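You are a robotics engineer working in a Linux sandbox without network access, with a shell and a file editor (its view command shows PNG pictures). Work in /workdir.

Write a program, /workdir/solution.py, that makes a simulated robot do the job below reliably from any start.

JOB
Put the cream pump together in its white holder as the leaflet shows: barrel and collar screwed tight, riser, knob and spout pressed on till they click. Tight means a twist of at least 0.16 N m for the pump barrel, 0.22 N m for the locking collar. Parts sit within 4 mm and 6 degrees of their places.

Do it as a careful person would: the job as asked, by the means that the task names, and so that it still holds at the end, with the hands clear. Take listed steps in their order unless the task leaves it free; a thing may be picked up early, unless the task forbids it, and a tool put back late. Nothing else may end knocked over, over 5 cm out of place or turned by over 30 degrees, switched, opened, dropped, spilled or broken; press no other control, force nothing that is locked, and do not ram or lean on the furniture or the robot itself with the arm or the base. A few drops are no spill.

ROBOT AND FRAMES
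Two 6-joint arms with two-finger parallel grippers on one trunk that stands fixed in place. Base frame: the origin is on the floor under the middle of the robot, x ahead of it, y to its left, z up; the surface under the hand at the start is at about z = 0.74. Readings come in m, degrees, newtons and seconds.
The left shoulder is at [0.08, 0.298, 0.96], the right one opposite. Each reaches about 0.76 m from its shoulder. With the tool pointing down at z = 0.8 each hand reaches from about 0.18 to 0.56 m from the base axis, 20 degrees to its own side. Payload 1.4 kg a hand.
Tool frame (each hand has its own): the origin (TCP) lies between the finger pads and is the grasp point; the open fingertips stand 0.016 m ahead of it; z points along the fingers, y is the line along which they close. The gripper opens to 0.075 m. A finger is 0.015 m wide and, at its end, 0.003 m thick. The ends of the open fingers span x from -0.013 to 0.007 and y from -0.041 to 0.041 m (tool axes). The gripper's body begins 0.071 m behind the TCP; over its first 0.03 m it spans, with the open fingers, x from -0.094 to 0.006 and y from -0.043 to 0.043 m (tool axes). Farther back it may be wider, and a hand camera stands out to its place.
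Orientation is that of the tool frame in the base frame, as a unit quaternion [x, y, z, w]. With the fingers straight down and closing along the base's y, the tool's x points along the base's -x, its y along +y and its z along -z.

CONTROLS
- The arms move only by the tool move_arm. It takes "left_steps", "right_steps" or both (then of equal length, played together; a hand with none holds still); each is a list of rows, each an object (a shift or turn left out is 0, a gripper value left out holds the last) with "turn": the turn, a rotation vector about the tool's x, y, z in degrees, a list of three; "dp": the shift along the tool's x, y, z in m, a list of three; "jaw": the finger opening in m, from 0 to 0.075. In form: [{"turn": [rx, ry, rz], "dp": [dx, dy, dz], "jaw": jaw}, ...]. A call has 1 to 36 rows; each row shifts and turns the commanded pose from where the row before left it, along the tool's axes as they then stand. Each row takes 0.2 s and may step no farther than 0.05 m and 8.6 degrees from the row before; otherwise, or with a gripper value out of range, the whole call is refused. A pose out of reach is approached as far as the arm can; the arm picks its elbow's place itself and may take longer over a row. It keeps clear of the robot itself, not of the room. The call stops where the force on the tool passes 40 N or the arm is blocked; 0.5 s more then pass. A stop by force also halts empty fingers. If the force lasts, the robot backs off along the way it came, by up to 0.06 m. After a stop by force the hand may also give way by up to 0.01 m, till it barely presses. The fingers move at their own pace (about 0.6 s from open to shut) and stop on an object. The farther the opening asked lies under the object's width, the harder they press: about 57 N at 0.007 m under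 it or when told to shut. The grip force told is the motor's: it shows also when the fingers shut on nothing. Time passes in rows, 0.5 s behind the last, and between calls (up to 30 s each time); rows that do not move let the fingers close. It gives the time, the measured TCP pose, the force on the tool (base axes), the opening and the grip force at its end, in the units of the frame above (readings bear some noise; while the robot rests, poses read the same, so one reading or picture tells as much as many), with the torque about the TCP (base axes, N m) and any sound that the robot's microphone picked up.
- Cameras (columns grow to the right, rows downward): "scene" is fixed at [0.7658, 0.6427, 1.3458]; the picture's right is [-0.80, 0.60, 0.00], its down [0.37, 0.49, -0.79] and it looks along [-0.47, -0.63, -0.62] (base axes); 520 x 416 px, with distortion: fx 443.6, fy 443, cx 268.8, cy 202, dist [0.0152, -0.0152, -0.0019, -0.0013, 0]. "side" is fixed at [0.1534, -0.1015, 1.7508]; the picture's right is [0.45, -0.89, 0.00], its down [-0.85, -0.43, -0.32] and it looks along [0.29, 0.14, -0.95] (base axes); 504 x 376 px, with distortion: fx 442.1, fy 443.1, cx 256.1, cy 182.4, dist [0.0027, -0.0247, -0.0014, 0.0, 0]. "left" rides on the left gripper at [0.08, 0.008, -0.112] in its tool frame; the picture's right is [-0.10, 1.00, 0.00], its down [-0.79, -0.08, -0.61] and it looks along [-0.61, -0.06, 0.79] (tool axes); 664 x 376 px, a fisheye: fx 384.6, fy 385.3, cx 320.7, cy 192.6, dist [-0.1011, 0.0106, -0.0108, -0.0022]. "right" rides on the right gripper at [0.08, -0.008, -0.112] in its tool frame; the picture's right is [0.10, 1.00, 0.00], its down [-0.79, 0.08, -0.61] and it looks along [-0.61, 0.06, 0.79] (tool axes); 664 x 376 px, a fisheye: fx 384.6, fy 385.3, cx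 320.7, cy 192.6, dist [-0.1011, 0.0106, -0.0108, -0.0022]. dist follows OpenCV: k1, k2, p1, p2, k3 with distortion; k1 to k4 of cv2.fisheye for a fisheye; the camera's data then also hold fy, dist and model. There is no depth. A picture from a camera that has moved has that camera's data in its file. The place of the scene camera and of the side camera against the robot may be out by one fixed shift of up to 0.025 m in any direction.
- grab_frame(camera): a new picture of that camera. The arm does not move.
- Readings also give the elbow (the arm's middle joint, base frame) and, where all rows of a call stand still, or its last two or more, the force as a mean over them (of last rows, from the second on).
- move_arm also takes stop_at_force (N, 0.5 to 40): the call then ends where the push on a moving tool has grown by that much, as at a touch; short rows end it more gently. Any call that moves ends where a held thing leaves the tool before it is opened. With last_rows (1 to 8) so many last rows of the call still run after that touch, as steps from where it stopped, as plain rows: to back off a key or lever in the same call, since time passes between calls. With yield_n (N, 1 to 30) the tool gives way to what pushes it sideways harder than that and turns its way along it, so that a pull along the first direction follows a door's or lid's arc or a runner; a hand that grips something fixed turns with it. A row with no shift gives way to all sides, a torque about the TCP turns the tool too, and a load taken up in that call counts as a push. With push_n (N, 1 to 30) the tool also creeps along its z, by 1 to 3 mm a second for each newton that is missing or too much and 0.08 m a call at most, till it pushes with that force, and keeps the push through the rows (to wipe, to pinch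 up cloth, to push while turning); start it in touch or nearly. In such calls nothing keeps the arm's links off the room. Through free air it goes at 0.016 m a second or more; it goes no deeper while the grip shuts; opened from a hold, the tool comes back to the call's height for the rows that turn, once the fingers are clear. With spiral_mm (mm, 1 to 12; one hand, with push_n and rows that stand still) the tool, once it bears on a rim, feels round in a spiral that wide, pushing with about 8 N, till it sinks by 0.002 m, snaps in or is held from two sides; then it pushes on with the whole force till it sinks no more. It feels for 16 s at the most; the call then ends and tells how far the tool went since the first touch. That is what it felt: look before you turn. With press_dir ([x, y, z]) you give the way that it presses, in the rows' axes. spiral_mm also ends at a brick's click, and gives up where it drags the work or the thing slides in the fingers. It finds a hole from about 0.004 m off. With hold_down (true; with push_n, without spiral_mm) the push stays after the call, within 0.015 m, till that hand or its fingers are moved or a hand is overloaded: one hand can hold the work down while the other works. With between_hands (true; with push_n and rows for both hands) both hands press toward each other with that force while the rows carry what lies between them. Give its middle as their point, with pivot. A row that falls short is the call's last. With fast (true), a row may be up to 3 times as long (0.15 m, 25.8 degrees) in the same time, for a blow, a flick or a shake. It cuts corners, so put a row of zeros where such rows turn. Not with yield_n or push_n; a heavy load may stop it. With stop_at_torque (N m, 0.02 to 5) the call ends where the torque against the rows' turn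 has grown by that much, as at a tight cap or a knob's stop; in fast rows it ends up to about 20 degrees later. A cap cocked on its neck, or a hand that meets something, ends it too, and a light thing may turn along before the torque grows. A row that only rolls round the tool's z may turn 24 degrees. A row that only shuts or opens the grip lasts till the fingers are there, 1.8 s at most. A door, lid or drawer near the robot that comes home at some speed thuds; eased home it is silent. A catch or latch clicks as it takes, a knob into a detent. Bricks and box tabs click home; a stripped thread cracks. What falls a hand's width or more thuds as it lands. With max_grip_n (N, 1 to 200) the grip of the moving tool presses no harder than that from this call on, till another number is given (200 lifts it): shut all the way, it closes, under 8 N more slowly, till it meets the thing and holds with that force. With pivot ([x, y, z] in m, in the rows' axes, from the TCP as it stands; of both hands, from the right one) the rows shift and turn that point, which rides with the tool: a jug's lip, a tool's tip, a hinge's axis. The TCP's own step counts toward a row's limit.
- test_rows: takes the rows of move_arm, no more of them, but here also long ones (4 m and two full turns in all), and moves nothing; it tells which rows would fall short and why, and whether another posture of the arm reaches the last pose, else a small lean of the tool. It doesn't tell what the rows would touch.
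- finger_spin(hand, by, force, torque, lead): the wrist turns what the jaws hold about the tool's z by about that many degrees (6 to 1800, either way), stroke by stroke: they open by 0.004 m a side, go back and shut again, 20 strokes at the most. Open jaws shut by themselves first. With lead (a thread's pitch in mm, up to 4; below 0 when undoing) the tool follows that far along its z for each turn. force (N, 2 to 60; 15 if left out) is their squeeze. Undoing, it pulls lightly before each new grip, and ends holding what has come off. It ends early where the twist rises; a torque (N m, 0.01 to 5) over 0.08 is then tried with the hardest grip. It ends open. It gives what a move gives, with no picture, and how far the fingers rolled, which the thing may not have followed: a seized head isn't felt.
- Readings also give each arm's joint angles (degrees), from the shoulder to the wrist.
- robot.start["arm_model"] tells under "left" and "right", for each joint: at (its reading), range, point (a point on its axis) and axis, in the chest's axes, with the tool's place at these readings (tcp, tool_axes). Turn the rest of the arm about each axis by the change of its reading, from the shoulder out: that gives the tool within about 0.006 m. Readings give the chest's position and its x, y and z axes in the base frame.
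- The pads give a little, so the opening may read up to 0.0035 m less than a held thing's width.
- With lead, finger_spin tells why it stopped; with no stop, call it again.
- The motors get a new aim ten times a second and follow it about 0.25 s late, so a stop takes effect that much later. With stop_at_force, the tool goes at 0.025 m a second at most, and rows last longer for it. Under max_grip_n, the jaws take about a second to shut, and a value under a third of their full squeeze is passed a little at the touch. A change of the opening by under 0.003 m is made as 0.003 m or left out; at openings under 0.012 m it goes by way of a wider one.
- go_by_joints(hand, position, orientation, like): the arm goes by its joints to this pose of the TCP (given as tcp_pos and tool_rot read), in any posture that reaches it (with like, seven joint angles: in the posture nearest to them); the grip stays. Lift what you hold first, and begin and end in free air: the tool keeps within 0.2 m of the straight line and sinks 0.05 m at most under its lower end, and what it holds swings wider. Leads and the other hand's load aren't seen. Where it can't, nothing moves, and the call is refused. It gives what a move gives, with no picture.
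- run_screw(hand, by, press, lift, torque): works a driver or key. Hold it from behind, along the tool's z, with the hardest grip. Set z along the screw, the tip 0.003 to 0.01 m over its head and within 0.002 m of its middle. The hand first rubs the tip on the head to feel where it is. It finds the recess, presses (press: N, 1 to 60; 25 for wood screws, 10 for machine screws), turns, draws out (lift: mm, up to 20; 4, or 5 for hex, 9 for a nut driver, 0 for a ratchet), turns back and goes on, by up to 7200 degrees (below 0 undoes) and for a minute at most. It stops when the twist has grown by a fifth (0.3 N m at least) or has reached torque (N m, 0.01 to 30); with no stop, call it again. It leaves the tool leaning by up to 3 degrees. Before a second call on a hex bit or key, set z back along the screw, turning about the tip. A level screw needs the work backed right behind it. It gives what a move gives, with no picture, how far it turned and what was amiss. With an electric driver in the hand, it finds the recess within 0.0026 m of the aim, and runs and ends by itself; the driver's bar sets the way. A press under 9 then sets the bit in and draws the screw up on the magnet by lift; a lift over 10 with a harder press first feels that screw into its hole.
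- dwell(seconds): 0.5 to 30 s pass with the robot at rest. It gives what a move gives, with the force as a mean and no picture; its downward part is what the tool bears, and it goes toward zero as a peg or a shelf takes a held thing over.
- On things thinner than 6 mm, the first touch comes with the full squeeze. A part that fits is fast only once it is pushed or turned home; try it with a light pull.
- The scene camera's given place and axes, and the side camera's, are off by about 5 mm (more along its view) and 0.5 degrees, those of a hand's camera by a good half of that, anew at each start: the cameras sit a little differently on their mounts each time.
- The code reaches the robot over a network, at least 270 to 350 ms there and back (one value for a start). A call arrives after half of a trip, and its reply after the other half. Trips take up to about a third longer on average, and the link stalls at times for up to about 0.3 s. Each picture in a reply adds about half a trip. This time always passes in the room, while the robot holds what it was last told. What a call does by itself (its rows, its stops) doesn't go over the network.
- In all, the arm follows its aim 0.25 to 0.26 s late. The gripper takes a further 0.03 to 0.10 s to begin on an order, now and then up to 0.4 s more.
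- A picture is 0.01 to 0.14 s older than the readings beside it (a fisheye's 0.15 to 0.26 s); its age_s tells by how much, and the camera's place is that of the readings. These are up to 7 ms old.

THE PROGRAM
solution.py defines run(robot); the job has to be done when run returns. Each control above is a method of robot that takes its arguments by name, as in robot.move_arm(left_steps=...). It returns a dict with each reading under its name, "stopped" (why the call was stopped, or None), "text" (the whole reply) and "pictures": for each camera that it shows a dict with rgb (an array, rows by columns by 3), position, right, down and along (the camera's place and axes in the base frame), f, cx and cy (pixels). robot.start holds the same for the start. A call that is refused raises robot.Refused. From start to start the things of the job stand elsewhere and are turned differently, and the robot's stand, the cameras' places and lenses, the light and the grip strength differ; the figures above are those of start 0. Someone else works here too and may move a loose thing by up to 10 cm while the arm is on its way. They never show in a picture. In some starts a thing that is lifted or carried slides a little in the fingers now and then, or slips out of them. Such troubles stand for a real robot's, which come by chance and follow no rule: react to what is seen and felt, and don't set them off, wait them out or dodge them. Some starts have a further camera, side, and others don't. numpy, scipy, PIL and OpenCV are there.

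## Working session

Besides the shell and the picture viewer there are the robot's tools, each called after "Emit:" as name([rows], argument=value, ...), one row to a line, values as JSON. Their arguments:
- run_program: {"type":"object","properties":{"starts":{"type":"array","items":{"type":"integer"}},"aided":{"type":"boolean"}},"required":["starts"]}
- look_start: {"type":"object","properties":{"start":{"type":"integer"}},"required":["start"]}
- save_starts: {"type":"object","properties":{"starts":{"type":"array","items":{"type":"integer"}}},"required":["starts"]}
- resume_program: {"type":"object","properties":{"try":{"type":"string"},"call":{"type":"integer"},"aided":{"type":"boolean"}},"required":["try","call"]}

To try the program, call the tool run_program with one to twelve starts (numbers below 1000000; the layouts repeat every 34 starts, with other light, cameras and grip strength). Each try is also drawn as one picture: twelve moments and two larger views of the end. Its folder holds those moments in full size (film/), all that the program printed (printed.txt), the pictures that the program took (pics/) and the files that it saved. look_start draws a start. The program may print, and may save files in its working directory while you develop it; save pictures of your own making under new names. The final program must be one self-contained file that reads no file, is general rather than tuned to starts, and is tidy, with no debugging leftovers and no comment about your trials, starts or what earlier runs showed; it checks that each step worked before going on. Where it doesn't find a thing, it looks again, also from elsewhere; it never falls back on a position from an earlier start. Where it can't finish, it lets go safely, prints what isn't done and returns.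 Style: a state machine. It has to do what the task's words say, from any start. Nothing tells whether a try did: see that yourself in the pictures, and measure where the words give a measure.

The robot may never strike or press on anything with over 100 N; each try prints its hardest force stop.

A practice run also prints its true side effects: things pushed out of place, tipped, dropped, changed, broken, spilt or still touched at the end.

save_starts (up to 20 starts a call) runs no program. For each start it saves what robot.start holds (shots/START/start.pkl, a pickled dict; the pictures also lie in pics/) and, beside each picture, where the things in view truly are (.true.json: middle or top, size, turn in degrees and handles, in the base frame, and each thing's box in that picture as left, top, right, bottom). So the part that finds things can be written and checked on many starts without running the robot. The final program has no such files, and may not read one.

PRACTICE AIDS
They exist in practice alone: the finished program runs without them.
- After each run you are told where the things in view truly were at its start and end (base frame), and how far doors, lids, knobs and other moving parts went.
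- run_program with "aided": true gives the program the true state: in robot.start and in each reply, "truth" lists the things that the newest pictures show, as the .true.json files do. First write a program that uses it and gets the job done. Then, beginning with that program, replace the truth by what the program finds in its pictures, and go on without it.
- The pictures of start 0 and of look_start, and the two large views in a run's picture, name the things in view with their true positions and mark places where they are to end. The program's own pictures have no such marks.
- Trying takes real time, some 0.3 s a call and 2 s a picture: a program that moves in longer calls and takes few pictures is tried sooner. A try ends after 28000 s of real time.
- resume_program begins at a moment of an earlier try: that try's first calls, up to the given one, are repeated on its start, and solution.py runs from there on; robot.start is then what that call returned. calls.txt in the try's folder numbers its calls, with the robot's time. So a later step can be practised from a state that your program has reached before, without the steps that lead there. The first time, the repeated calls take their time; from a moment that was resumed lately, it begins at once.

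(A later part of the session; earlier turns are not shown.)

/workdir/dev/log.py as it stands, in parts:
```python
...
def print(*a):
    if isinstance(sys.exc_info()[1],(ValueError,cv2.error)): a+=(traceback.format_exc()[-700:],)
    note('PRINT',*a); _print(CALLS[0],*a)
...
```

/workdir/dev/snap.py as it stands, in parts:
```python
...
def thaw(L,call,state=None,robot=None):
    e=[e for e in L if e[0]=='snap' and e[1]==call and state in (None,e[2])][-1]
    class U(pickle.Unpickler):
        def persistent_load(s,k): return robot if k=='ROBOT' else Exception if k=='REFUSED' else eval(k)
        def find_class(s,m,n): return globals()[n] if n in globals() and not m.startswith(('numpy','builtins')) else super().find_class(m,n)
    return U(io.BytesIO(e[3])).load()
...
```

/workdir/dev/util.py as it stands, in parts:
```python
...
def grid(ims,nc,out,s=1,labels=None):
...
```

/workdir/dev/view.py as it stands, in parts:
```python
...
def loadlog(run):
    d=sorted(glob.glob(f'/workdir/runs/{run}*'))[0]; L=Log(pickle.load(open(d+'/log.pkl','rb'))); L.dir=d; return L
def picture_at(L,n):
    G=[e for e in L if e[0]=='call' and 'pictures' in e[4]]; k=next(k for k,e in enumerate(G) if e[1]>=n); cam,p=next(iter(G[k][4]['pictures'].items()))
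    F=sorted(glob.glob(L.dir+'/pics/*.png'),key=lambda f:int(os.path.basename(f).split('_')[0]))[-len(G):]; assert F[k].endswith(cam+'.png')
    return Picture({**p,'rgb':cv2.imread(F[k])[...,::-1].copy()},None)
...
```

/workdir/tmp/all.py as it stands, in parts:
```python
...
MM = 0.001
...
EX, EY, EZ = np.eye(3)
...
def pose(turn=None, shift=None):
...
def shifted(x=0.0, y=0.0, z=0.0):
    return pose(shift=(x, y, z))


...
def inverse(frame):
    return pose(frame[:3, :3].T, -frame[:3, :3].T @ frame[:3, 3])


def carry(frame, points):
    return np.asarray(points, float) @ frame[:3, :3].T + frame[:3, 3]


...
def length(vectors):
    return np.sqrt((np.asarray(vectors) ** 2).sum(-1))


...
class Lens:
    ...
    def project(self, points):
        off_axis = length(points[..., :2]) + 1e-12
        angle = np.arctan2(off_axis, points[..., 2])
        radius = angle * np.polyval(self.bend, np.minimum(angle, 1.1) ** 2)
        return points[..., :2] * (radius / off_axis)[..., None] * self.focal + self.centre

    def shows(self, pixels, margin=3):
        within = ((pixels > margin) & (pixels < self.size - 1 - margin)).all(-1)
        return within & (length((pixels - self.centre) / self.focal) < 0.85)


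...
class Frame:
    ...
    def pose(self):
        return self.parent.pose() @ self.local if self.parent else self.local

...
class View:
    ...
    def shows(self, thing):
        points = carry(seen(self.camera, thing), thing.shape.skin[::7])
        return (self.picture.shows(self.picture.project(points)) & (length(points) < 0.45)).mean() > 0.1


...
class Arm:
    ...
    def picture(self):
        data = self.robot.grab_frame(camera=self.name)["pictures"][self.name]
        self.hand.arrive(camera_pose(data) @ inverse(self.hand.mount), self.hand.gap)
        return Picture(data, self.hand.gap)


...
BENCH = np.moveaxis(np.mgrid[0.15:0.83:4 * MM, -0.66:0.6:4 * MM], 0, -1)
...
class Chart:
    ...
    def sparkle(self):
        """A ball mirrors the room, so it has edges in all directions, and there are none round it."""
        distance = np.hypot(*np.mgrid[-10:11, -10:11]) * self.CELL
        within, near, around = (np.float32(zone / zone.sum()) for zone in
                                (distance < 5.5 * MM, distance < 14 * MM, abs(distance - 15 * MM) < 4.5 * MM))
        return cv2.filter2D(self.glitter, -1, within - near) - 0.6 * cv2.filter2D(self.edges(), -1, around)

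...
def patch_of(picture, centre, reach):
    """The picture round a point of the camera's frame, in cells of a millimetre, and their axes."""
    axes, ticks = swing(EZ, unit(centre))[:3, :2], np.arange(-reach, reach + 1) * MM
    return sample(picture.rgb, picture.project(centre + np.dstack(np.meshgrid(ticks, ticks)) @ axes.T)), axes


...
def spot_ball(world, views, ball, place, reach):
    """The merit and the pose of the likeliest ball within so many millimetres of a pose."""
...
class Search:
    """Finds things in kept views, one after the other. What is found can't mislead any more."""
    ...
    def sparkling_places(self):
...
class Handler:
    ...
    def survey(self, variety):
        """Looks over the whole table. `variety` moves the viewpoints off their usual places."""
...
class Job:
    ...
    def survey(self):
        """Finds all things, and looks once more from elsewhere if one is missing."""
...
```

```bash
cd /workdir && cat src/60_search.py
```

```text
# ---------------------------------------------------------------------------------------------
# Finding things whose places aren't known, in several views from above.
# ---------------------------------------------------------------------------------------------

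UPRIGHT, INVERTED = np.eye(4), turned(EY, np.pi)
ON_SIDE = [turned(EX, 90 * DEG), turned(EX, -90 * DEG)]


def lying(angle=90):
    return turned(EY, angle * DEG)


# How each shape can rest, first as it stands in the pump.
ATTITUDES = {
    HOLDER: [UPRIGHT], LEAFLET: [UPRIGHT], BALL: [UPRIGHT],
    BODY: [UPRIGHT, *ON_SIDE, lying(190)], COVER: [UPRIGHT, INVERTED],
    BARREL: [UPRIGHT, lying(), INVERTED], RISER: [UPRIGHT, lying()], SPRING: [UPRIGHT, lying()],
    PLUNGER: [UPRIGHT, lying(96.5)], COLLAR: [UPRIGHT, INVERTED, lying()],
    KNOB: [UPRIGHT, INVERTED, lying(77)],
    SPOUT: [UPRIGHT, lying() @ turned(EZ, 7 * DEG), lying(-90) @ turned(EZ, -7 * DEG), INVERTED],
}
# How a fallen part may lean on something.
TIPS = [turned(axis, angle * DEG) for axis in (EX, EY) for angle in (-32, -16, 16, 32)]
ASLANT = {shape: [lying(angle) for angle in range(13, 180, 13) if angle != 91] if shape in SYMMETRIC
          else [tip @ place for place in ATTITUDES[shape] for tip in TIPS] for shape in GRIPS}
COVERING = LEAFLET, CHEST, SCREWS, *GRIPS       # nothing is sought on these
CLEARLY = 1.5                                   # a merit that chance hardly gives
LEDGE = np.mgrid[-48:49:12, -18:19:12, 20:21].reshape(3, -1).T * MM     # a ball may fall on the body
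BENCH = np.moveaxis(np.mgrid[0.15:0.83:4 * MM, -0.66:0.6:4 * MM], 0, -1)


def ground_seen(view, spots):
    """Where points of the table fall in a view, and whether the robot leaves them in sight."""
    points = carry(inverse(view.camera.pose()), np.dstack([spots, np.full(spots.shape[:2], TABLE)]))
    pixels = view.picture.project(points)
    visible = view.picture.shows(pixels) & (length(points) < 0.55)
    visible[visible] = ~hidden_by(view.robot, np.zeros(3), points[visible])
    return pixels, visible


def find_boards(views):
    """The rough poses of the two blue boards, the left one first."""
    votes = np.zeros(BENCH.shape[:2], np.float32)
    for view in views:
        pixels, visible = ground_seen(view, BENCH)
        red, _, blue = np.moveaxis(sample(view.picture.rgb, pixels).astype(float), -1, 0)
        votes += visible * np.where(blue > 1.4 * red + 10, 1, -0.5)
    votes, boards = np.clip(votes, -0.5, 1), []
    around = np.moveaxis(np.mgrid[-40:41, -40:41, 0:1], 0, -1)[:, :, 0] * 4 * MM
    turns = [turned(EZ, yaw * DEG) for yaw in range(-180, 0, 3)]
    stencils = [np.float32(PLATE.distance(around @ turn[:3, :3] - 4 * MM * EZ) < 0) for turn in turns]
    for _ in range(2):
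        scores = np.array([cv2.filter2D(votes, -1, stencil / stencil.sum()) for stencil in stencils])
        turn, *spot = np.unravel_index(scores.argmax(), scores.shape)
        if scores.max() > 0.3:
            boards.append(shifted(*BENCH[tuple(spot)], TABLE + 8 * MM) @ turns[turn])
            votes[length(BENCH - BENCH[tuple(spot)]) < 0.14] = -0.5
    return sorted(boards, key=lambda board: -board[1, 3])


class Chart:
    """A view laid flat on the table. For each of several directions it tells where an edge runs
    that no known thing accounts for (above 0), and where none does (below 0)."""
    CELL, SIZE, DIRECTIONS, GRADES = 2 * MM, 440, 8, 120

    def __init__(self, view):
        self.view, self.eye = view, view.camera.pose()[:3, 3]
        ticks = (np.arange(self.SIZE // 2) * 2 + 0.5 - self.SIZE / 2) * self.CELL
        spots = self.eye[:2] + np.dstack(np.meshgrid(ticks, ticks, indexing="ij"))
        pixels, visible = ground_seen(view, spots)
        self.seen = cv2.resize(cv2.erode(np.float32(visible), None, borderValue=0), None, fx=2, fy=2)
        self.open = self.seen.copy()
        smooth = cv2.GaussianBlur(view.picture.rgb.astype(np.float32), (0, 0), 0.8)
        flat = sample(smooth, cv2.resize(np.float32(pixels), None, fx=4, fy=4))
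        down, right = (cv2.Scharr(flat, -1, dx, 1 - dx, scale=1 / 32) for dx in (0, 1))
        dd, dr, rr = (cv2.blur(cv2.transform(a * b, np.full((1, 3), 1 / 3)), (3, 3))
                      for a, b in ((down, down), (down, right), (right, right)))
        faint, layers = 0.8 + 2 * view.picture.slopes[2], []
        for angle in np.arange(self.DIRECTIONS) * np.pi / self.DIRECTIONS:
            cos, sin = float(np.cos(angle)), float(np.sin(angle))
            along = abs(dd * cos ** 2 + dr * (2 * cos * sin) + rr * sin ** 2)
            strength = np.maximum(np.sqrt(abs(dd + rr - along)) - 1.2 * np.sqrt(along), 0) ** 2
            merit = cv2.dilate(strength / (strength + 2 * faint ** 2), np.ones((5, 5)))
            merit = cv2.resize(merit, None, fx=0.5, fy=0.5, interpolation=cv2.INTER_AREA)
            usual = cv2.blur(merit * self.open, (19, 19)) / (cv2.blur(self.open, (19, 19)) + 0.01)
            layers.append(np.int8(np.rint((merit - np.maximum(usual, 0.3)) * self.open * self.GRADES)))
        self.layers = np.array(layers)
        dd, dr, rr = (cv2.blur(product, (3, 3)) for product in (dd, dr, rr))
        crossed = np.maximum(0.45 * (dd + rr) - 0.55 * np.hypot(dd - rr, 2 * dr), 0)
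        glitter = crossed / (crossed + 2 * faint ** 2) * (flat[..., 2] < 1.4 * flat[..., 0] + 10)
        self.glitter = cv2.resize(glitter, None, fx=0.5, fy=0.5, interpolation=cv2.INTER_AREA) * self.open

    def cells(self, x, y, z):
        east, north, up = np.float32(self.eye)
        scale = np.float32((up - TABLE) / self.CELL) / np.maximum(up - z, np.float32(0.01))
        row, column = (np.clip(offset * scale + (self.SIZE + 1) / 2, 0, self.SIZE - 1).astype(np.int32)
                       for offset in (x - east, y - north))
        return row, column

    def account_for(self, shape, place):
        """Takes a known thing's edges out, and all that it hides unless things may lie on it."""
        kept = np.ones(self.open.shape, np.float32)
        for solid in shape.solids if shape in COVERING else ():
            cells = np.stack(self.cells(*carry(place, solid.skin(3 * shape.step)).T)[::-1], 1)
            cv2.fillConvexPoly(kept, cv2.convexHull(cells), 0)
        self.glitter *= cv2.erode(kept, None)
        points = carry(place, shape.outline(carry(inverse(place), self.eye)).points)
        for row, column in zip(*self.cells(*points.T)):
            cv2.circle(kept, (int(column), int(row)), 1 + round(shape.step / 2 / self.CELL), 0, -1)
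        self.layers *= kept > 0
        self.open *= kept

    def edges(self):
        return np.maximum(self.layers.max(0), 0) / np.float32(self.GRADES)

    def sparkle(self):
        """A ball mirrors the room, so it has edges in all directions, and there are none round it."""
        distance = np.hypot(*np.mgrid[-10:11, -10:11]) * self.CELL
        within, near, around = (np.float32(zone / zone.sum()) for zone in
                                (distance < 5.5 * MM, distance < 14 * MM, abs(distance - 15 * MM) < 4.5 * MM))
        return cv2.filter2D(self.glitter, -1, within - near) - 0.6 * cv2.filter2D(self.edges(), -1, around)

    def evidence(self, shape, attitude, yaws, centres):
        """For each of these centres near one another, and each yaw, the sum along the outline."""
        sight = self.eye - centres.mean(0)
        ring = sketches(shape, attitude, min(round(angle_between(sight, EZ) / (12 * DEG)), 4))
        rows = ring[np.rint((heading(sight) - yaws) / (2 * np.pi) * len(ring)).astype(int) % len(ring)]
        turns = Rotation.from_rotvec(yaws[:, None] * EZ).as_matrix().transpose(0, 2, 1)
        points, ways = rows[..., :3] @ turns, rows[..., 3:6] @ turns
        rays = sight - points
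        flat = ways[..., :2] - rays[..., :2] * ways[..., 2:] / rays[..., 2:]
        layer = np.rint(np.arctan2(flat[..., 1], flat[..., 0]) / np.pi * self.DIRECTIONS).astype(np.int32)
        row, column = self.cells(*(np.float32(centres[:, axis, None, None]) + np.float32(points[..., axis])
                                   for axis in range(3)))
        found = self.layers.take((layer % self.DIRECTIONS * self.SIZE + row) * self.SIZE + column)
        weights = rows[..., 6] * np.minimum(length(flat), 1) / self.GRADES
        return np.einsum("cyp,yp->cy", np.float32(found), np.float32(weights))


def centred(shape, attitude):
    """The pose of a shape with its centre at the origin. The attitudes aslant follow the others."""
    return (ATTITUDES[shape] + ASLANT.get(shape, []))[attitude] @ shifted(*-shape.centre)


def resting(shape, attitude):
    """The pose of a shape that rests on z = 0 with its centre over the origin."""
    place = centred(shape, attitude)
    return shifted(z=-carry(place, shape.skin)[:, 2].min()) @ place


def leans(shape, place):
    """Whether a shape at this pose needs something to lean on."""
    up = place[2, :3]
    if shape in SYMMETRIC:
        up = np.array([-length(up[:2]), 0, up[2]])
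    return all(angle_between(up, other[2, :3]) > 10 * DEG for other in ATTITUDES[shape])


def stands_round(shape, place):
    """Whether a turn about the upright makes no odds to a shape at this pose."""
    return shape in SYMMETRIC and abs(place[2, 2]) > 0.99


@lru_cache(maxsize=None)
def sketches(shape, attitude, lean):
    """Some points of the outline with their directions and weights, as seen from all round."""
    place, ring = centred(shape, attitude), []
    for azimuth in range(0, 360, 20 if lean else 360):
        eye = carry(turned(EZ, azimuth * DEG) @ turned(EY, lean * 12 * DEG), 0.35 * EZ)
        outline = shape.outline(carry(inverse(place), eye))
        ways = outline.ways @ place[:3, :3].T
        weights = np.cumsum(np.where(outline.outer, 1, 0.5) * length(np.cross(ways, unit(eye))))
        count = int(np.clip(shape.radius / (1.5 * MM), 16, 80))
        chosen = np.searchsorted(weights, (np.arange(count) + 0.5) / count * weights[-1])
        ring.append(np.c_[carry(place, outline.points[chosen]), ways[chosen],
                          np.full(count, weights[-1] / count * shape.step / (8 * MM))])
    return np.array(ring)


WITHIN, AROUND = (np.vstack([radius * round_about(radius, step)[:, :2] for radius in radii])
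                  for radii, step in (((2, 3.5, 4.6), 1.8), ((9, 12), 3.3)))      # a ball, in millimetres


def patch_of(picture, centre, reach):
    """The picture round a point of the camera's frame, in cells of a millimetre, and their axes."""
    axes, ticks = swing(EZ, unit(centre))[:3, :2], np.arange(-reach, reach + 1) * MM
    return sample(picture.rgb, picture.project(centre + np.dstack(np.meshgrid(ticks, ticks)) @ axes.T)), axes


def ball_likeness(picture, centres):
    """Above 0 at those of these nearby points that look like a ball: mottled by what it mirrors,
    unlike all round it, and not blue."""
    patch, axes = patch_of(picture, centres.mean(0), 32)
    grey, brush = np.float32(patch).mean(-1), cv2.getStructuringElement(cv2.MORPH_ELLIPSE, (5, 5))
    mottle = cv2.morphologyEx(grey, cv2.MORPH_CLOSE, brush) - cv2.morphologyEx(grey, cv2.MORPH_OPEN, brush)
    middles = ((centres - centres.mean(0)) @ axes / MM + 32)[:, None]
    zones = middles + WITHIN, middles + AROUND
    within, around = (np.float32(sample(patch, zone)) for zone in zones)
    faint = (0.08 * around.mean((1, 2))[:, None] + 2) ** 2
    unlike = np.partition(((within[:, :, None] - around[:, None]) ** 2).mean(-1), 3)[..., 3]
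    inner, outer = (1 - 2 * faint / (sample(mottle, zone) ** 2 + 2 * faint) for zone in zones)
    blue = within[..., 2] > 1.4 * within[..., 0] + 10
    return (20 * unlike / (unlike + faint) + 26 * inner - 9 * blue).mean(1) - 18 * outer.mean(1) - 18


def spot_ball(world, views, ball, place, reach):
    """The merit and the pose of the likeliest ball within so many millimetres of a pose."""
    ticks = np.arange(-reach, reach + 1, 1.5) * MM
    spots = carry(place, BALL.centre) + np.array(list(itertools.product(ticks, ticks, [1.5 * MM])))
    scores = []
    for view in views:
        centres = carry(inverse(view.camera.pose()), spots)
        middle = centres.mean(0)
        if (view.picture.shows(view.picture.project(middle), 10) and length(middle) < 0.5
                and not hidden_by(world.screens(view, [ball]), np.zeros(3), middle - 8 * MM * unit(middle))):
            scores.append(ball_likeness(view.picture, centres))
    merits = np.sum(scores, 0) / (len(scores) + 1) if scores else np.full(len(spots), -20.0)
    girths = spots[:, None] + 4 * MM * round_about(1, 1)
    for shape, where in world.pieces([ball]):       # a ball doesn't lie inside another thing
        merits[shape.distance(carry(inverse(where), girths)).min(1) < 0] = -20
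    weights = np.exp(merits / 2) * (length(spots - spots[merits.argmax()]) < 7 * MM)
    return merits.max(), shifted(*weights @ spots / weights.sum() - BALL.centre - 1.5 * MM * EZ)


def same_place(shape, one, other):
    near = length(carry(one, shape.centre) - carry(other, shape.centre)) < 0.01
    axes = [] if shape is BALL else [2] if shape in SYMMETRIC else [0, 2]
    return near and all(one[:3, axis] @ other[:3, axis] > 0.8 for axis in axes)


class Search:
    """Finds things in kept views, one after the other. What is found can't mislead any more."""

    def __init__(self, world, views):
        self.world, self.views = world, views
        self.charts = [Chart(view) for view in views]
        self.floor, self.free = np.full(BENCH.shape[:2], TABLE), np.ones(BENCH.shape[:2], bool)
        for piece in world.pieces():
            self.account_for(*piece)

    def account_for(self, shape, place):
        for chart in self.charts:
            chart.account_for(shape, place)
        tops = Terrain([(shape, place)], widest=1).floors(BENCH)[..., 0]
        if shape in COVERING:
            self.free &= tops < TABLE + MM
        elif shape in (BOARD, HOLDER):
            self.floor = np.maximum(self.floor, tops)
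        if shape is HOLDER:
            self.free &= abs(BENCH[..., 1] - place[1, 3]) < WORKPLACE
            self.free &= BENCH[..., 0] > place[0, 3] - TABLE_EDGE

    def busy(self, reach):
        """The free spots that have unexplained edges near them in a good part of their views."""
        edges, seen_from, size = 0, 0, (1 + 2 * int(reach / Chart.CELL),) * 2
        for chart in self.charts:
            cells = chart.cells(BENCH[..., 0], BENCH[..., 1], self.floor + 5 * MM)
            near = cv2.blur(chart.edges(), size)[cells]
            edges += np.minimum(near / 0.1, 1)
            seen_from += cv2.blur(chart.open, size)[cells]
        return self.free & (edges > 0.45 * seen_from + 0.2)

    def candidates(self, shape, attitude, busy):
        """The likeliest poses of a shape that rests in this attitude, with their scores."""
        place = resting(shape, attitude)
        reach = length(carry(place, shape.skin)[:, :2]).max()
        steps = 1 if stands_round(shape, place) else int(np.clip(reach / (1.4 * MM), 12, 120))
        yaws = np.arange(steps) * 2 * np.pi / steps
        if shape in (HOLDER, LEAFLET):      # both face the robot
            yaws = yaws[abs(yaws - 1.5 * np.pi) < 30 * DEG]
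            busy = busy & (BENCH[..., 0] > 0.2 + reach)
        floor = cv2.blur(np.minimum(self.floor, TABLE + 8 * MM), (1 + 2 * int(reach / (8 * MM)),) * 2)
        spots = np.dstack([BENCH, floor])[busy]
        centres, scores = spots + carry(place, shape.centre), np.zeros((len(spots), len(yaws)), np.float32)
        tiles = np.argwhere(busy) // 20 @ (1000, 1)
        for tile in (tiles == number for number in np.unique(tiles)):
            for chart in self.charts:
                if shape is LEAFLET or chart.open[chart.cells(*centres[tile].T)].any():
                    scores[tile] += chart.evidence(shape, attitude, yaws, centres[tile])
        found = []
        while len(found) < 6 and scores.max(initial=0) > 0:
            spot, yaw = np.unravel_index(scores.argmax(), scores.shape)
            found.append((scores.max(), shifted(*spots[spot]) @ turned(EZ, yaws[yaw]) @ place))
            near = length(spots - spots[spot]) < max(0.012, 0.4 * reach)
            scores[np.ix_(near, np.cos(yaws - yaws[yaw]) > 0)] = 0
        return found

    def outline_places(self, shape, tried, aslant=False):
        """The likeliest poses of a shape that aren't near those tried."""
        busy = self.busy(np.clip(0.6 * shape.radius, 0.008, 0.04))
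        for place in tried:
            busy &= length(BENCH - carry(place, shape.centre)[:2]) > shape.radius
        count = len(ATTITUDES[shape])
        attitudes = range(count, count + len(ASLANT[shape])) if aslant else range(count)
        found = [entry for attitude in attitudes for entry in self.candidates(shape, attitude, busy)]
        found.sort(key=lambda entry: -entry[0])
        return [place for score, place in found[:8] if score > 0.45 * found[0][0]]

    def sparkling_places(self):
        scores, seen_from, places = 0, 1, []
        for chart in self.charts:
            cells = chart.cells(BENCH[..., 0], BENCH[..., 1], self.floor + 8 * MM)
            visible = cv2.erode(chart.seen, np.ones((5, 5)))
            scores, seen_from = scores + (chart.sparkle() * visible)[cells], seen_from + visible[cells]
        scores = scores / seen_from * self.free
        for _ in range(16):
            spot = np.unravel_index(scores.argmax(), scores.shape)
            distance = length(BENCH - BENCH[spot])
            places += [shifted(*BENCH[spot], z) for z in np.unique(self.floor[distance < 0.007].round(3))]
            scores[distance < 0.012] = 0
        return places

    def sights(self, thing, place):
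        """Supposes that the thing has about this pose, and gives the views to test that in."""
        thing.reset(None, place)
        beneath = length(BENCH - thing.centre()[:2]) < thing.shape.radius
        edge = thing.shape in GRIPS and np.ptp(self.floor[beneath]) > 0
        tilt = 5 if edge else 0.05 if thing.shape is HOLDER else 0.5
        thing.doubt((tilt, tilt, 3), (2, 2, 2 if edge else 0.7))
        if thing.shape is not BALL and leans(thing.shape, place):
            thing.doubt(5, (2, 2, 5))
        return [(view, thing) for view in self.views if view.shows(thing)]

    def test(self, thing, place):
        """How much better than by chance the views agree with about this pose, and the pose."""
        if thing.shape is BALL:
            return spot_ball(self.world, self.views, thing, place, 6)
        sights = self.sights(thing, place)
        fits = self.world.fit(sights, 0) if sights else []
        return merit_of(fits), place

    def best_place(self, thing, hints):
        """The likeliest pose of a thing, after its merit. Poses that proved wrong twice are left out."""
        def best_of(places):
            tests = [self.test(thing, place) for place in places]
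            return max((test for test in tests
                        if sum(same_place(thing.shape, test[1], old) for old in thing.missed_at) < 2),
                       key=lambda test: test[0], default=(0, None))

        drifts = [chart.view.camera.pose()[:2, 3] - chart.eye[:2] for chart in self.charts]
        drift = shifted(*np.mean(drifts, 0))
        tried = self.sparkling_places() if thing.shape is BALL else self.outline_places(thing.shape, [])
        best = best_of([*hints, *(drift @ place for place in tried)])
        if thing.shape is BALL:
            body = self.world.things["body"]
            if best[0] > 0 or body.parent is None:
                return best
            merit, place = best_of(body.pose() @ shifted(*spot) for spot in LEDGE)
            return merit - 3 * CLEARLY, place       # the body's own corners gleam too
        if thing.missed_at and best[0] < 3 * CLEARLY:
            other = best_of(drift @ place for place in self.outline_places(thing.shape, [], aslant=True))
            if other[0] > max(best[0], CLEARLY) + 1:
                return other
        for _ in range(6):      # a long straight edge may fill the list
            if best[0] < CLEARLY and (places := self.outline_places(thing.shape, tried)):
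                tried += places
                if (other := best_of(drift @ place for place in places))[0] > CLEARLY:
                    return other
        return best

    def accept(self, thing, place):
        sights, thing.known = self.sights(thing, place), True
        if thing.shape is LEAFLET:          # too rough a model to correct the cameras by
            fit, (view, _) = max(zip(self.world.fit(sights, 0), sights), key=lambda entry: entry[0].support)
            thing.reset(None, view.camera.pose() @ fit.relative)
        elif thing.shape is not BALL:
            if thing.shape in SYMMETRIC and not stands_round(thing.shape, place):
                self.world.reconsider(thing, *(view for view, _ in sights))
            self.world.match(sights, 0)
        self.account_for(thing.shape, thing.pose())
        if thing.name in FITTINGS:
            self.account_for(FITTINGS[thing.name], thing.pose())

    def confirm(self, thing):
        """Takes the thing for known if it is still where it was."""
        merit, place = self.test(thing, thing.pose())
        if merit > CLEARLY:
            self.accept(thing, place)

    def find(self, things, hints=()):
        """Finds things that may be taken for each other, the clearest first."""
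        things = [thing for thing in things if not thing.known]
        while things:
            (merit, place), thing = max(((self.best_place(thing, hints), thing) for thing in things),
                                        key=lambda entry: entry[0][0])
            things.remove(thing)
            if merit > 0:
                self.accept(thing, place)


SEARCH_ORDER = (["leaflet"], ["holder"], ["riser"], ["spout"], ["body"], ["cover"], ["collar"], ["knob"],
                ["barrel"], ["spring", "plunger"], ["first ball"], ["second ball"])
RESTS = {"riser": shifted(0, 0.05, 0), "spout": shifted(0.075, 0.075, 0.016)}      # on the right board


def place_views(world, views):
    """Finds the boards, and corrects the cameras' poses by them and by what else stands fixed."""
    places = find_boards(views)
    for name, place in zip(("left board", "right board"), places if len(places) == 2 else ()):
        board = world.things[name]
        if not (board.known and same_place(BOARD, board.pose(), place)):
            board.reset(None, place)
            board.doubt((0.02, 0.02, 5), (15, 15, 0.05))
            board.known = True
    anchors = [thing for thing in world.known() if thing.shape in (BOARD, HOLDER)]

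    def amount(view):
        return sum(len(seen_outline(view.picture, thing.shape, seen(view.camera, thing), view.robot))
                   for thing in anchors)

    for view in sorted(views, key=amount, reverse=True):
        sights = [(view, thing) for thing in anchors if view.shows(thing)]
        if sights:
            world.match(sights, view.wobble())


def take_stock(world, views):
    """Finds all that is loose or unknown in these kept views."""
    loose = [thing for thing in world.loose() if thing.known]
    for thing in loose:
        thing.known = False
    place_views(world, views)
    search, board = Search(world, views), world.things["right board"]
    for thing in loose:
        search.confirm(thing)
    for names in SEARCH_ORDER:
        hints = [board.pose() @ RESTS[name] for name in names if name in RESTS and board.known]
        search.find([world.things[name] for name in names], hints)
```

```bash
cd /workdir && cat dev/rs.py; cat dev/view.py | head -40; cat dev/snap.py | head -30; cat src/15_models.py; ls runs/066_start195/pics | head -30 | tr '\n' ' '
```

```text
"rs.py RUN CALL part [x y]: replay a survey from its snapshot, print the tests for a part"
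from snap import *
run,call,part=sys.argv[1],int(sys.argv[2]),sys.argv[3]; L=loadlog(run)
C={e[1]:e for e in L if e[0]=='call'}
class Robot:
    Refused=KeyError; n=call
    def nxt(s,kind):
        s.n+=1
        if C[s.n][2]!=kind: print('stop at',s.n,kind); raise SystemExit
        return C[s.n][4]
    def move_arm(s,**k): return {**s.nxt('move_arm'),'text':''}
    def grab_frame(s,camera):
        r=s.nxt('grab_frame'); return {'pictures':{camera:{**r['pictures'][camera],'rgb':picture_at(L,s.n).rgb}}}
R=Robot(); job=thaw(L,call,'survey',R); job.troubles=(Setback,)
_t=Search.test; _c=Search.candidates; _o=Search.outline_places
def desc(sh,p): return '%s t%.0f y%.0f'%((carry(p,sh.centre)*1e3).round(),angle_between(p[:3,2],EZ)/DEG,heading(p[:3,2] if abs(p[2,2])<.9 else p[:3,0])/DEG)
def test(s,t,p):
    r=_t(s,t,p)
    if t.name==part: print('  test',desc(t.shape,r[1]),'%.2f'%r[0])
    return r
def cand(s,sh,a,busy):
    r=_c(s,sh,a,busy)
    if sh is SHAPES[part]:
        global S,BUSY; S,BUSY=s,busy
        for sc,p in r: print('  cand',a,'%.1f'%sc,desc(sh,p))
        ims=np.hstack([np.uint8(busy*200+s.free*55)[::-1,::-1]]); cv2.imwrite('../tmp/b.png',cv2.resize(ims,None,fx=3,fy=3,interpolation=0))
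    return r
Search.test=test; Search.candidates=cand
job.survey()
for t in job.things.values():
    if t.shape in GRIPS: print(t.name,t.known and desc(t.shape,t.pose()))
if len(sys.argv)>4:
    x,y=float(sys.argv[4]),float(sys.argv[5]); near=length(BENCH-(x,y))<0.03; print('busy share',BUSY[near].mean(),'free',S.free[near].mean())
    t=job.things[part]; t.known=False
    for a in range(len(ATTITUDES[t.shape])):
        for sc,p in _c(S,t.shape,a,near)[:3]: print(a,'%.1f'%sc,desc(t.shape,p),'%.2f'%_t(S,t,p)[0])
    im=np.max([c.edges()[c.cells(BENCH[...,0],BENCH[...,1],S.floor+0.01)] for c in S.charts],0)
    cv2.imwrite('../tmp/a.png',cv2.resize(np.vstack([np.uint8(im*300)[::-1,::-1],np.uint8(BUSY*200+S.free*55)[::-1,::-1]]),None,fx=3,fy=3,interpolation=0))
"view.py RUN call[,call..] [thing|-] [size]: overlays of logged fits (red=before, green/magenta=after)"
from lib import *
class Log(list): pass
def loadlog(run):
    d=sorted(glob.glob(f'/workdir/runs/{run}*'))[0]; L=Log(pickle.load(open(d+'/log.pkl','rb'))); L.dir=d; return L
def picture_at(L,n):
    G=[e for e in L if e[0]=='call' and 'pictures' in e[4]]; k=next(k for k,e in enumerate(G) if e[1]>=n); cam,p=next(iter(G[k][4]['pictures'].items()))
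    F=sorted(glob.glob(L.dir+'/pics/*.png'),key=lambda f:int(os.path.basename(f).split('_')[0]))[-len(G):]; assert F[k].endswith(cam+'.png')
    return Picture({**p,'rgb':cv2.imread(F[k])[...,::-1].copy()},None)
def draw(L,n,focus=None,size=None,px=480,plain=False):
    n=next(e[1] for e in L if e[0]=='call' and e[1]>=n and 'pictures' in e[4]); p=picture_at(L,n); F=[e for e in L if e[0]=='fit' and e[1]==n]
    lab=f'{n} '+' '.join(f'{e[3][:6]}:{e[6]:.2f}' for e in F)
    if not F: return p.rgb,lab
    hand=inverse(F[0][8])@F[0][10]; scr=[(PALM,hand)]+[(FINGERS[s],hand@shifted(y=s*F[0][9]/2)) for s in (-1,1)]
    e=next((e for e in F if e[3]==focus),F[-1]); sh=SHAPES[e[3]]
    if focus=='-':
        im=cv2.resize(p.rgb,None,fx=1.4,fy=1.4,interpolation=cv2.INTER_CUBIC)
        for e in F:
            o=seen_outline(p,SHAPES[e[3]],e[5],scr)
            for u in (p.project(carry(e[5],o.points))+.5)*1.4-.5: cv2.circle(im,tuple((u*16).astype(int)),12,(0,255,0) if e[6]>0.4 else (255,0,0),-1,cv2.LINE_AA,4)
        return im,lab
    return zoom(p,carry(e[5],sh.centre),size or sh.radius*2.3,px,[] if plain else [(SHAPES[f[3]],f[5]) for f in F],scr+[(SHAPES[f[3]],f[5]) for f in F],F[0][8][2,:3],0.7),lab
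if __name__=='__main__':
    L=loadlog(sys.argv[1]); focus=sys.argv[3] if len(sys.argv)>3 else None; size=float(sys.argv[4]) if len(sys.argv)>4 else None
    R=[draw(L,int(n.rstrip('p')),focus,size,plain=n.endswith('p')) for n in sys.argv[2].split(',')]
    grid([r[0] for r in R],2 if focus=='-' else 4,'/workdir/tmp/a.png',1,[r[1] for r in R])
from view import *
import io
World.clicked=False
Hand.mishaps=()
def thaw(L,call,state=None,robot=None):
    e=[e for e in L if e[0]=='snap' and e[1]==call and state in (None,e[2])][-1]
    class U(pickle.Unpickler):
        def persistent_load(s,k): return robot if k=='ROBOT' else Exception if k=='REFUSED' else eval(k)
        def find_class(s,m,n): return globals()[n] if n in globals() and not m.startswith(('numpy','builtins')) else super().find_class(m,n)
    return U(io.BytesIO(e[3])).load()
def tilt(t): return angle_between(t[:3,2],-EZ)/DEG
def topview(W,centre,size=0.3,n=430):
    ter=W.terrain(); g=np.moveaxis(np.mgrid[size/2:-size/2:n*1j,size/2:-size/2:n*1j],0,-1)+centre[:2]
    h=ter.floors(g)[...,0]; return cv2.applyColorMap(np.uint8(np.clip(np.sqrt(np.maximum(h-TABLE,0)/0.2),0,1)*255),cv2.COLORMAP_TURBO)[...,::-1].copy()
def at_call(W,L,n):
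    r=[e for e in L if e[0]=='call' and e[1]<=n and e[2]=='move_arm'][-1][4]
    for name,h in W.hands.items(): h.arrive(pose(Rotation.from_quat(r[name+'_tool_rot']).as_matrix(),r[name+'_tcp_pos']),r[name+'_finger_gap'])
# The parts stand on z = 0. Holder, body and cover have x toward the riser's end.
BARREL_X, RISER_X = -29.0, 35.0

HOLDER = Shape("plain", [box(-72, 72, -42.6, 42.6, -7, 0), box(-66.8, 8.8, -38.3, 38.3, 0, 10),
                         box(8.8, 66.8, -30.2, 30.2, 0, 10)],
               [box(-55.6, -2.4, -26.7, 26.7, 0, 10), box(-2.4, 55.6, -18.7, 18.7, 0, 10)], step=3)
POCKET = Shape("dark", [box(-58, 0, -29, 29, 9, 10), box(0, 58, -21, 21, 9, 10)], step=6)      # its mouth
BODY = Shape("dark", [box(-55, -3.2, -25.9, 25.9, 0, 20.2), box(-3.2, 55, -18, 18, 0, 20.2),
                      post(32.6, 20.2, 30.4, BARREL_X), post(31.8, 20.2, 41.5, RISER_X)],
             [post(16.3, 16, 30.4, BARREL_X), post(22.7, 22, 41.5, RISER_X)])
BALL = Shape("chrome", [Sphere(14, 7)], step=1.2)
BARREL = Shape("plain", [post(41.2, 0, 85.4), post(34.1, 85.4, 101)],
               [post(34, 0, 12), post(29.5, 12, 101)])
RISER = Shape("plain", [post(22, 0, 108.6), post(15.9, 108.6, 121.2)], [post(9.3, 0, 121.2)])
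SPRING = Shape("coil", [post(24, 0, 55)])
PLUNGER = Shape("plain", [post(25.6, 0, 13.6), post(13.9, 13.6, 64.8), post(8, 64.8, 75)],
                marks=[post(25.6, 4.7, 8.8)])
COVER = Shape("plain", [box(-59.3, 60.7, -28.1, 28.1, 9.5, 12.9), box(-59.3, 60.7, -28.1, -25.3, 0, 9.5),
                        box(-59.3, 60.7, 25.3, 28.1, 0, 9.5)],
              [post(diameter, *span, x) for diameter, x in ((34.9, BARREL_X), (23.9, RISER_X))
               for span in ((9.5, 12.9), (0, 9.5))])
COLLAR = Shape("dark", [post(49.5, 0, 20.4)], [post(35, 0, 16.5), post(15.4, 16.5, 20.4)])
KNOB = Shape("red", [post(28.6, 0, 14.2), post(35.3, 14.2, 22.3)])
SPOUT = Shape("dark", [post(24.4, 0, 27.4), Cylinder(10.3, (0, 0, 22), (0, -52.6, 22)),
                       Cylinder(10.3, (0, -50.6, 22), (0, -56, 15.4)), post(10.3, 7.6, 17.4, 0, -56)])

PLATE = box(-120, 120, -100, 100, -8, 0)
BOARD = Shape("blue", [PLATE], step=6)
RING = (-10, 57)        # a rest on the left board that a ball can lie in
LEFT_RESTS = Shape("plain", [post(14, 0, 16, 65, 57), post(36.5, 0, 9.5, *RING),
                             post(14, 0, 8, -85, 57), post(14, 0, 8, -85, 17)],
                   [post(27, 0, 9.5, *RING)])
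RIGHT_RESTS = Shape("plain", [post(31, 0, 20, 0, 50), post(22, 0, 16, 75, 75),
                              box(65, 85, 35, 41, 0, 31)])
SCREWS = Shape("plain", [post(8, -1, 0.5, 66, y) for y in (-36.6, 36.6)])
LEAFLET = Shape("plain", [Hull(rectangle(-210, 210, -96, 96, 0), rectangle(-210, 210, -2, 2, 265))],
                step=12)
CHEST = Shape("dark", [box(0, 166, -440, 440, 800, 860)], step=12)
NECK = Shape("dark", [post(100, 860, 1300)], step=12)
NEIGHBOUR = Shape("plain", [box(200, 900, -150, 150, 740, 850)], step=50)       # the work of others


def finger(side, opening=0.0):
    """The solids of one finger in the tool's axes."""
    levels = [(-6.1, 5.9, 0, 2.75, 16), (-28.7, 5.5, 0.7, 7.6, -9.8), (-39.1, 5.3, 1.6, 12.3, -21),
              (-57.4, 6, 3.2, 17.1, -34), (-95, 6.7, 3.2, 22.2, -48.5), (-95, 7.4, 4, 24.9, -62)]
    faces = [rectangle(x0, x1, side * (y0 + opening / 2), side * (y1 + opening / 2), z)
             for x0, x1, y0, y1, z in levels]
    return [Hull(a, b) for a, b in zip(faces, faces[1:])]


FINGERS = {side: Shape("dark", finger(side), step=3) for side in (-1, 1)}
FINGERTIPS = {side: finger(side)[0].skin(3.5 * MM) for side in (-1, 1)}
PALM = Shape("dark", [box(-96, 8, -56, 56, -88, -60), post(62, -200, -88, -44)], step=6)
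CAMERA = Shape("dark", [box(-14, 70, -10, 10, -126, -112), box(64, 98, -20, 20, -132, -98)], step=4)
LINKS = {1: Shape("plain", [post(90, 70, 290)], step=15),
         2: Shape("plain", [Cylinder(90, (-30, 0, 0), (-60, 0, 245))], step=12),
         3: Shape("dark", [box(-92, 34, -36, 36, -34, 106)], step=8)}
000_left.json 000_left.png 000_right.json 000_right.png 000_scene.json 000_scene.png 000_side.json 000_side.png 002_left.json 002_left.png 004_right.json 004_right.png 010_left.json 010_left.png 012_left.json 012_left.png 015_left.json 015_left.png 017_left.json 017_left.png 021_left.json 021_left.png 024_left.json 024_left.png 026_left.json 026_left.png 029_left.json 029_left.png 035_right.json 035_right.png 
```

```bash
cd /workdir/dev && cat > b20.py <<'EOF'
"b20.py RUN CALL x y z: replay a survey; show patches about a point in all views, ball merit, sparkle rank"
from snap import *
run,call=sys.argv[1],int(sys.argv[2]); P=np.array(list(map(float,sys.argv[3:6]))); L=loadlog(run)
C={e[1]:e for e in L if e[0]=='call'}
class Robot:
    Refused=KeyError; n=call
    def nxt(s,kind):
        s.n+=1
        if C[s.n][2]!=kind: print('stop at',s.n,kind); raise SystemExit
        return C[s.n][4]
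    def move_arm(s,**k): return {**s.nxt('move_arm'),'text':''}
    def grab_frame(s,camera):
        r=s.nxt('grab_frame'); return {'pictures':{camera:{**r['pictures'][camera],'rgb':picture_at(L,s.n).rgb}}}
R=Robot(); job=thaw(L,call,'survey',R); job.troubles=(Setback,)
_b=Search.best_place
def bp(s,t,h):
    r=_b(s,t,h)
    if t.name=='second ball':
        print('best',r[0],r[1] is not None and (r[1][:3,3]*1e3).round())
        pl=s.sparkling_places(); print('nearest sparkle',min((length(p[:2,3]-P[:2]),i) for i,p in enumerate(pl)),len(pl))
        m,p=spot_ball(s.world,s.views,t,shifted(*P-7*MM*EZ),9); print('at point',m,(p[:3,3]*1e3).round(1))
        ims=[];labs=[]
        for v in s.views:
            c=carry(inverse(v.camera.pose()),P)
            if v.picture.shows(v.picture.project(c),10) and length(c)<.6:
                ims.append(cv2.resize(patch_of(v.picture,c,32)[0],None,fx=4,fy=4,interpolation=cv2.INTER_CUBIC)); labs.append('%.1f d%.2f'%(spot_ball(s.world,[v],t,p,1.5)[0]*2,length(c)))
        grid(ims,4,'/workdir/tmp/a.png',1,labs)
        sc,sf=0,1
        for ch in s.charts:
            cells=ch.cells(BENCH[...,0],BENCH[...,1],s.floor+8*MM); vis=cv2.erode(ch.seen,np.ones((5,5)))
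            sc,sf=sc+(ch.sparkle()*vis)[cells],sf+vis[cells]
        sc=sc/sf*s.free; near=length(BENCH-P[:2])<0.008; print('sparkle there',sc[near].max(),'top',[round(float(sc[length(BENCH-p[:2,3])<.002].max()),3) for p in pl])
        sys.exit()
    return r
Search.best_place=bp
job.survey()
EOF
timeout 300 python b20.py 066_start195 4 0.445 -0.053 0.747
```

```text
best -0.5862405495345595 [444.  76. 748.]
nearest sparkle (np.float64(0.020248456731316568), 4) 33
at point -13.673894848767667 [438.  -55.9 740. ]
sparkle there -0.013130896 top [0.133, 0.133, 0.099, 0.099, 0.088, 0.088, 0.08, 0.08, 0.075, 0.075, 0.07, 0.07, 0.062, 0.062, 0.056, 0.056, 0.047, 0.047, 0.04, 0.04, 0.038, 0.038, 0.038, 0.031, 0.031, 0.031, 0.017, 0.017, 0.008, 0.008, 0.006, 0.006, 0.006]
```

```bash
cd /workdir/dev && timeout 300 python b20.py 066_start195 4 0.444 0.076 0.755 && cp ../tmp/a.png ../tmp/a1.png && timeout 300 python b20.py 066_start195 187 0.445 -0.053 0.747 && cp ../tmp/a.png ../tmp/a2.png && timeout 300 python b20.py 066_start195 227 0.445 -0.053 0.747 && cp ../tmp/a.png ../tmp/a3.png && python -c "
import cv2,numpy as np
I=[cv2.imread(f'/workdir/tmp/a{i}.png') for i in (1,2,3)]; w=max(i.shape[1] for i in I)
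im=np.vstack([np.pad(i,((0,12),(0,w-i.shape[1]),(0,0)),constant_values=255) for i in I]); cv2.imwrite('/workdir/tmp/a.png',cv2.resize(im,None,fx=.8,fy=.8,interpolation=cv2.INTER_AREA)); print(im.shape)"
```

```text
best -0.5862405495345595 [444.  76. 748.]
nearest sparkle (np.float64(0.004472135954999522), 0) 33
at point -1.248575130850077 [442.6  74.5 748. ]
sparkle there 0.13294727 top [0.133, 0.133, 0.099, 0.099, 0.088, 0.088, 0.08, 0.08, 0.075, 0.075, 0.07, 0.07, 0.062, 0.062, 0.056, 0.056, 0.047, 0.047, 0.04, 0.04, 0.038, 0.038, 0.038, 0.031, 0.031, 0.031, 0.017, 0.017, 0.008, 0.008, 0.006, 0.006, 0.006]
best 5.342710695881397 [390. -21. 767.]
nearest sparkle (np.float64(0.0031622776601684193), 0) 25
at point -1.7861248210072522 [439.7 -53.7 740. ]
sparkle there 0.11029454 top [0.11, 0.075, 0.075, 0.056, 0.056, 0.037, 0.037, 0.035, 0.035, 0.035, 0.019, 0.019, 0.019, 0.012, 0.012, 0.012, 0.012, 0.008, 0.007, 0.007, 0.005, 0.005, 0.004, 0.004, 0.004]
best 5.1323294108112645 [390. -21. 768.]
nearest sparkle (np.float64(0.0031622776601684193), 0) 26
at point -1.221318322916825 [440.6 -53.9 740. ]
sparkle there 0.14707151 top [0.147, 0.106, 0.106, 0.066, 0.066, 0.035, 0.035, 0.035, 0.034, 0.034, 0.034, 0.026, 0.026, 0.019, 0.019, 0.014, 0.009, 0.009, 0.007, 0.007, 0.005, 0.004, 0.004, 0.004, 0.004, 0.004]
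(2116, 1040, 3)
```

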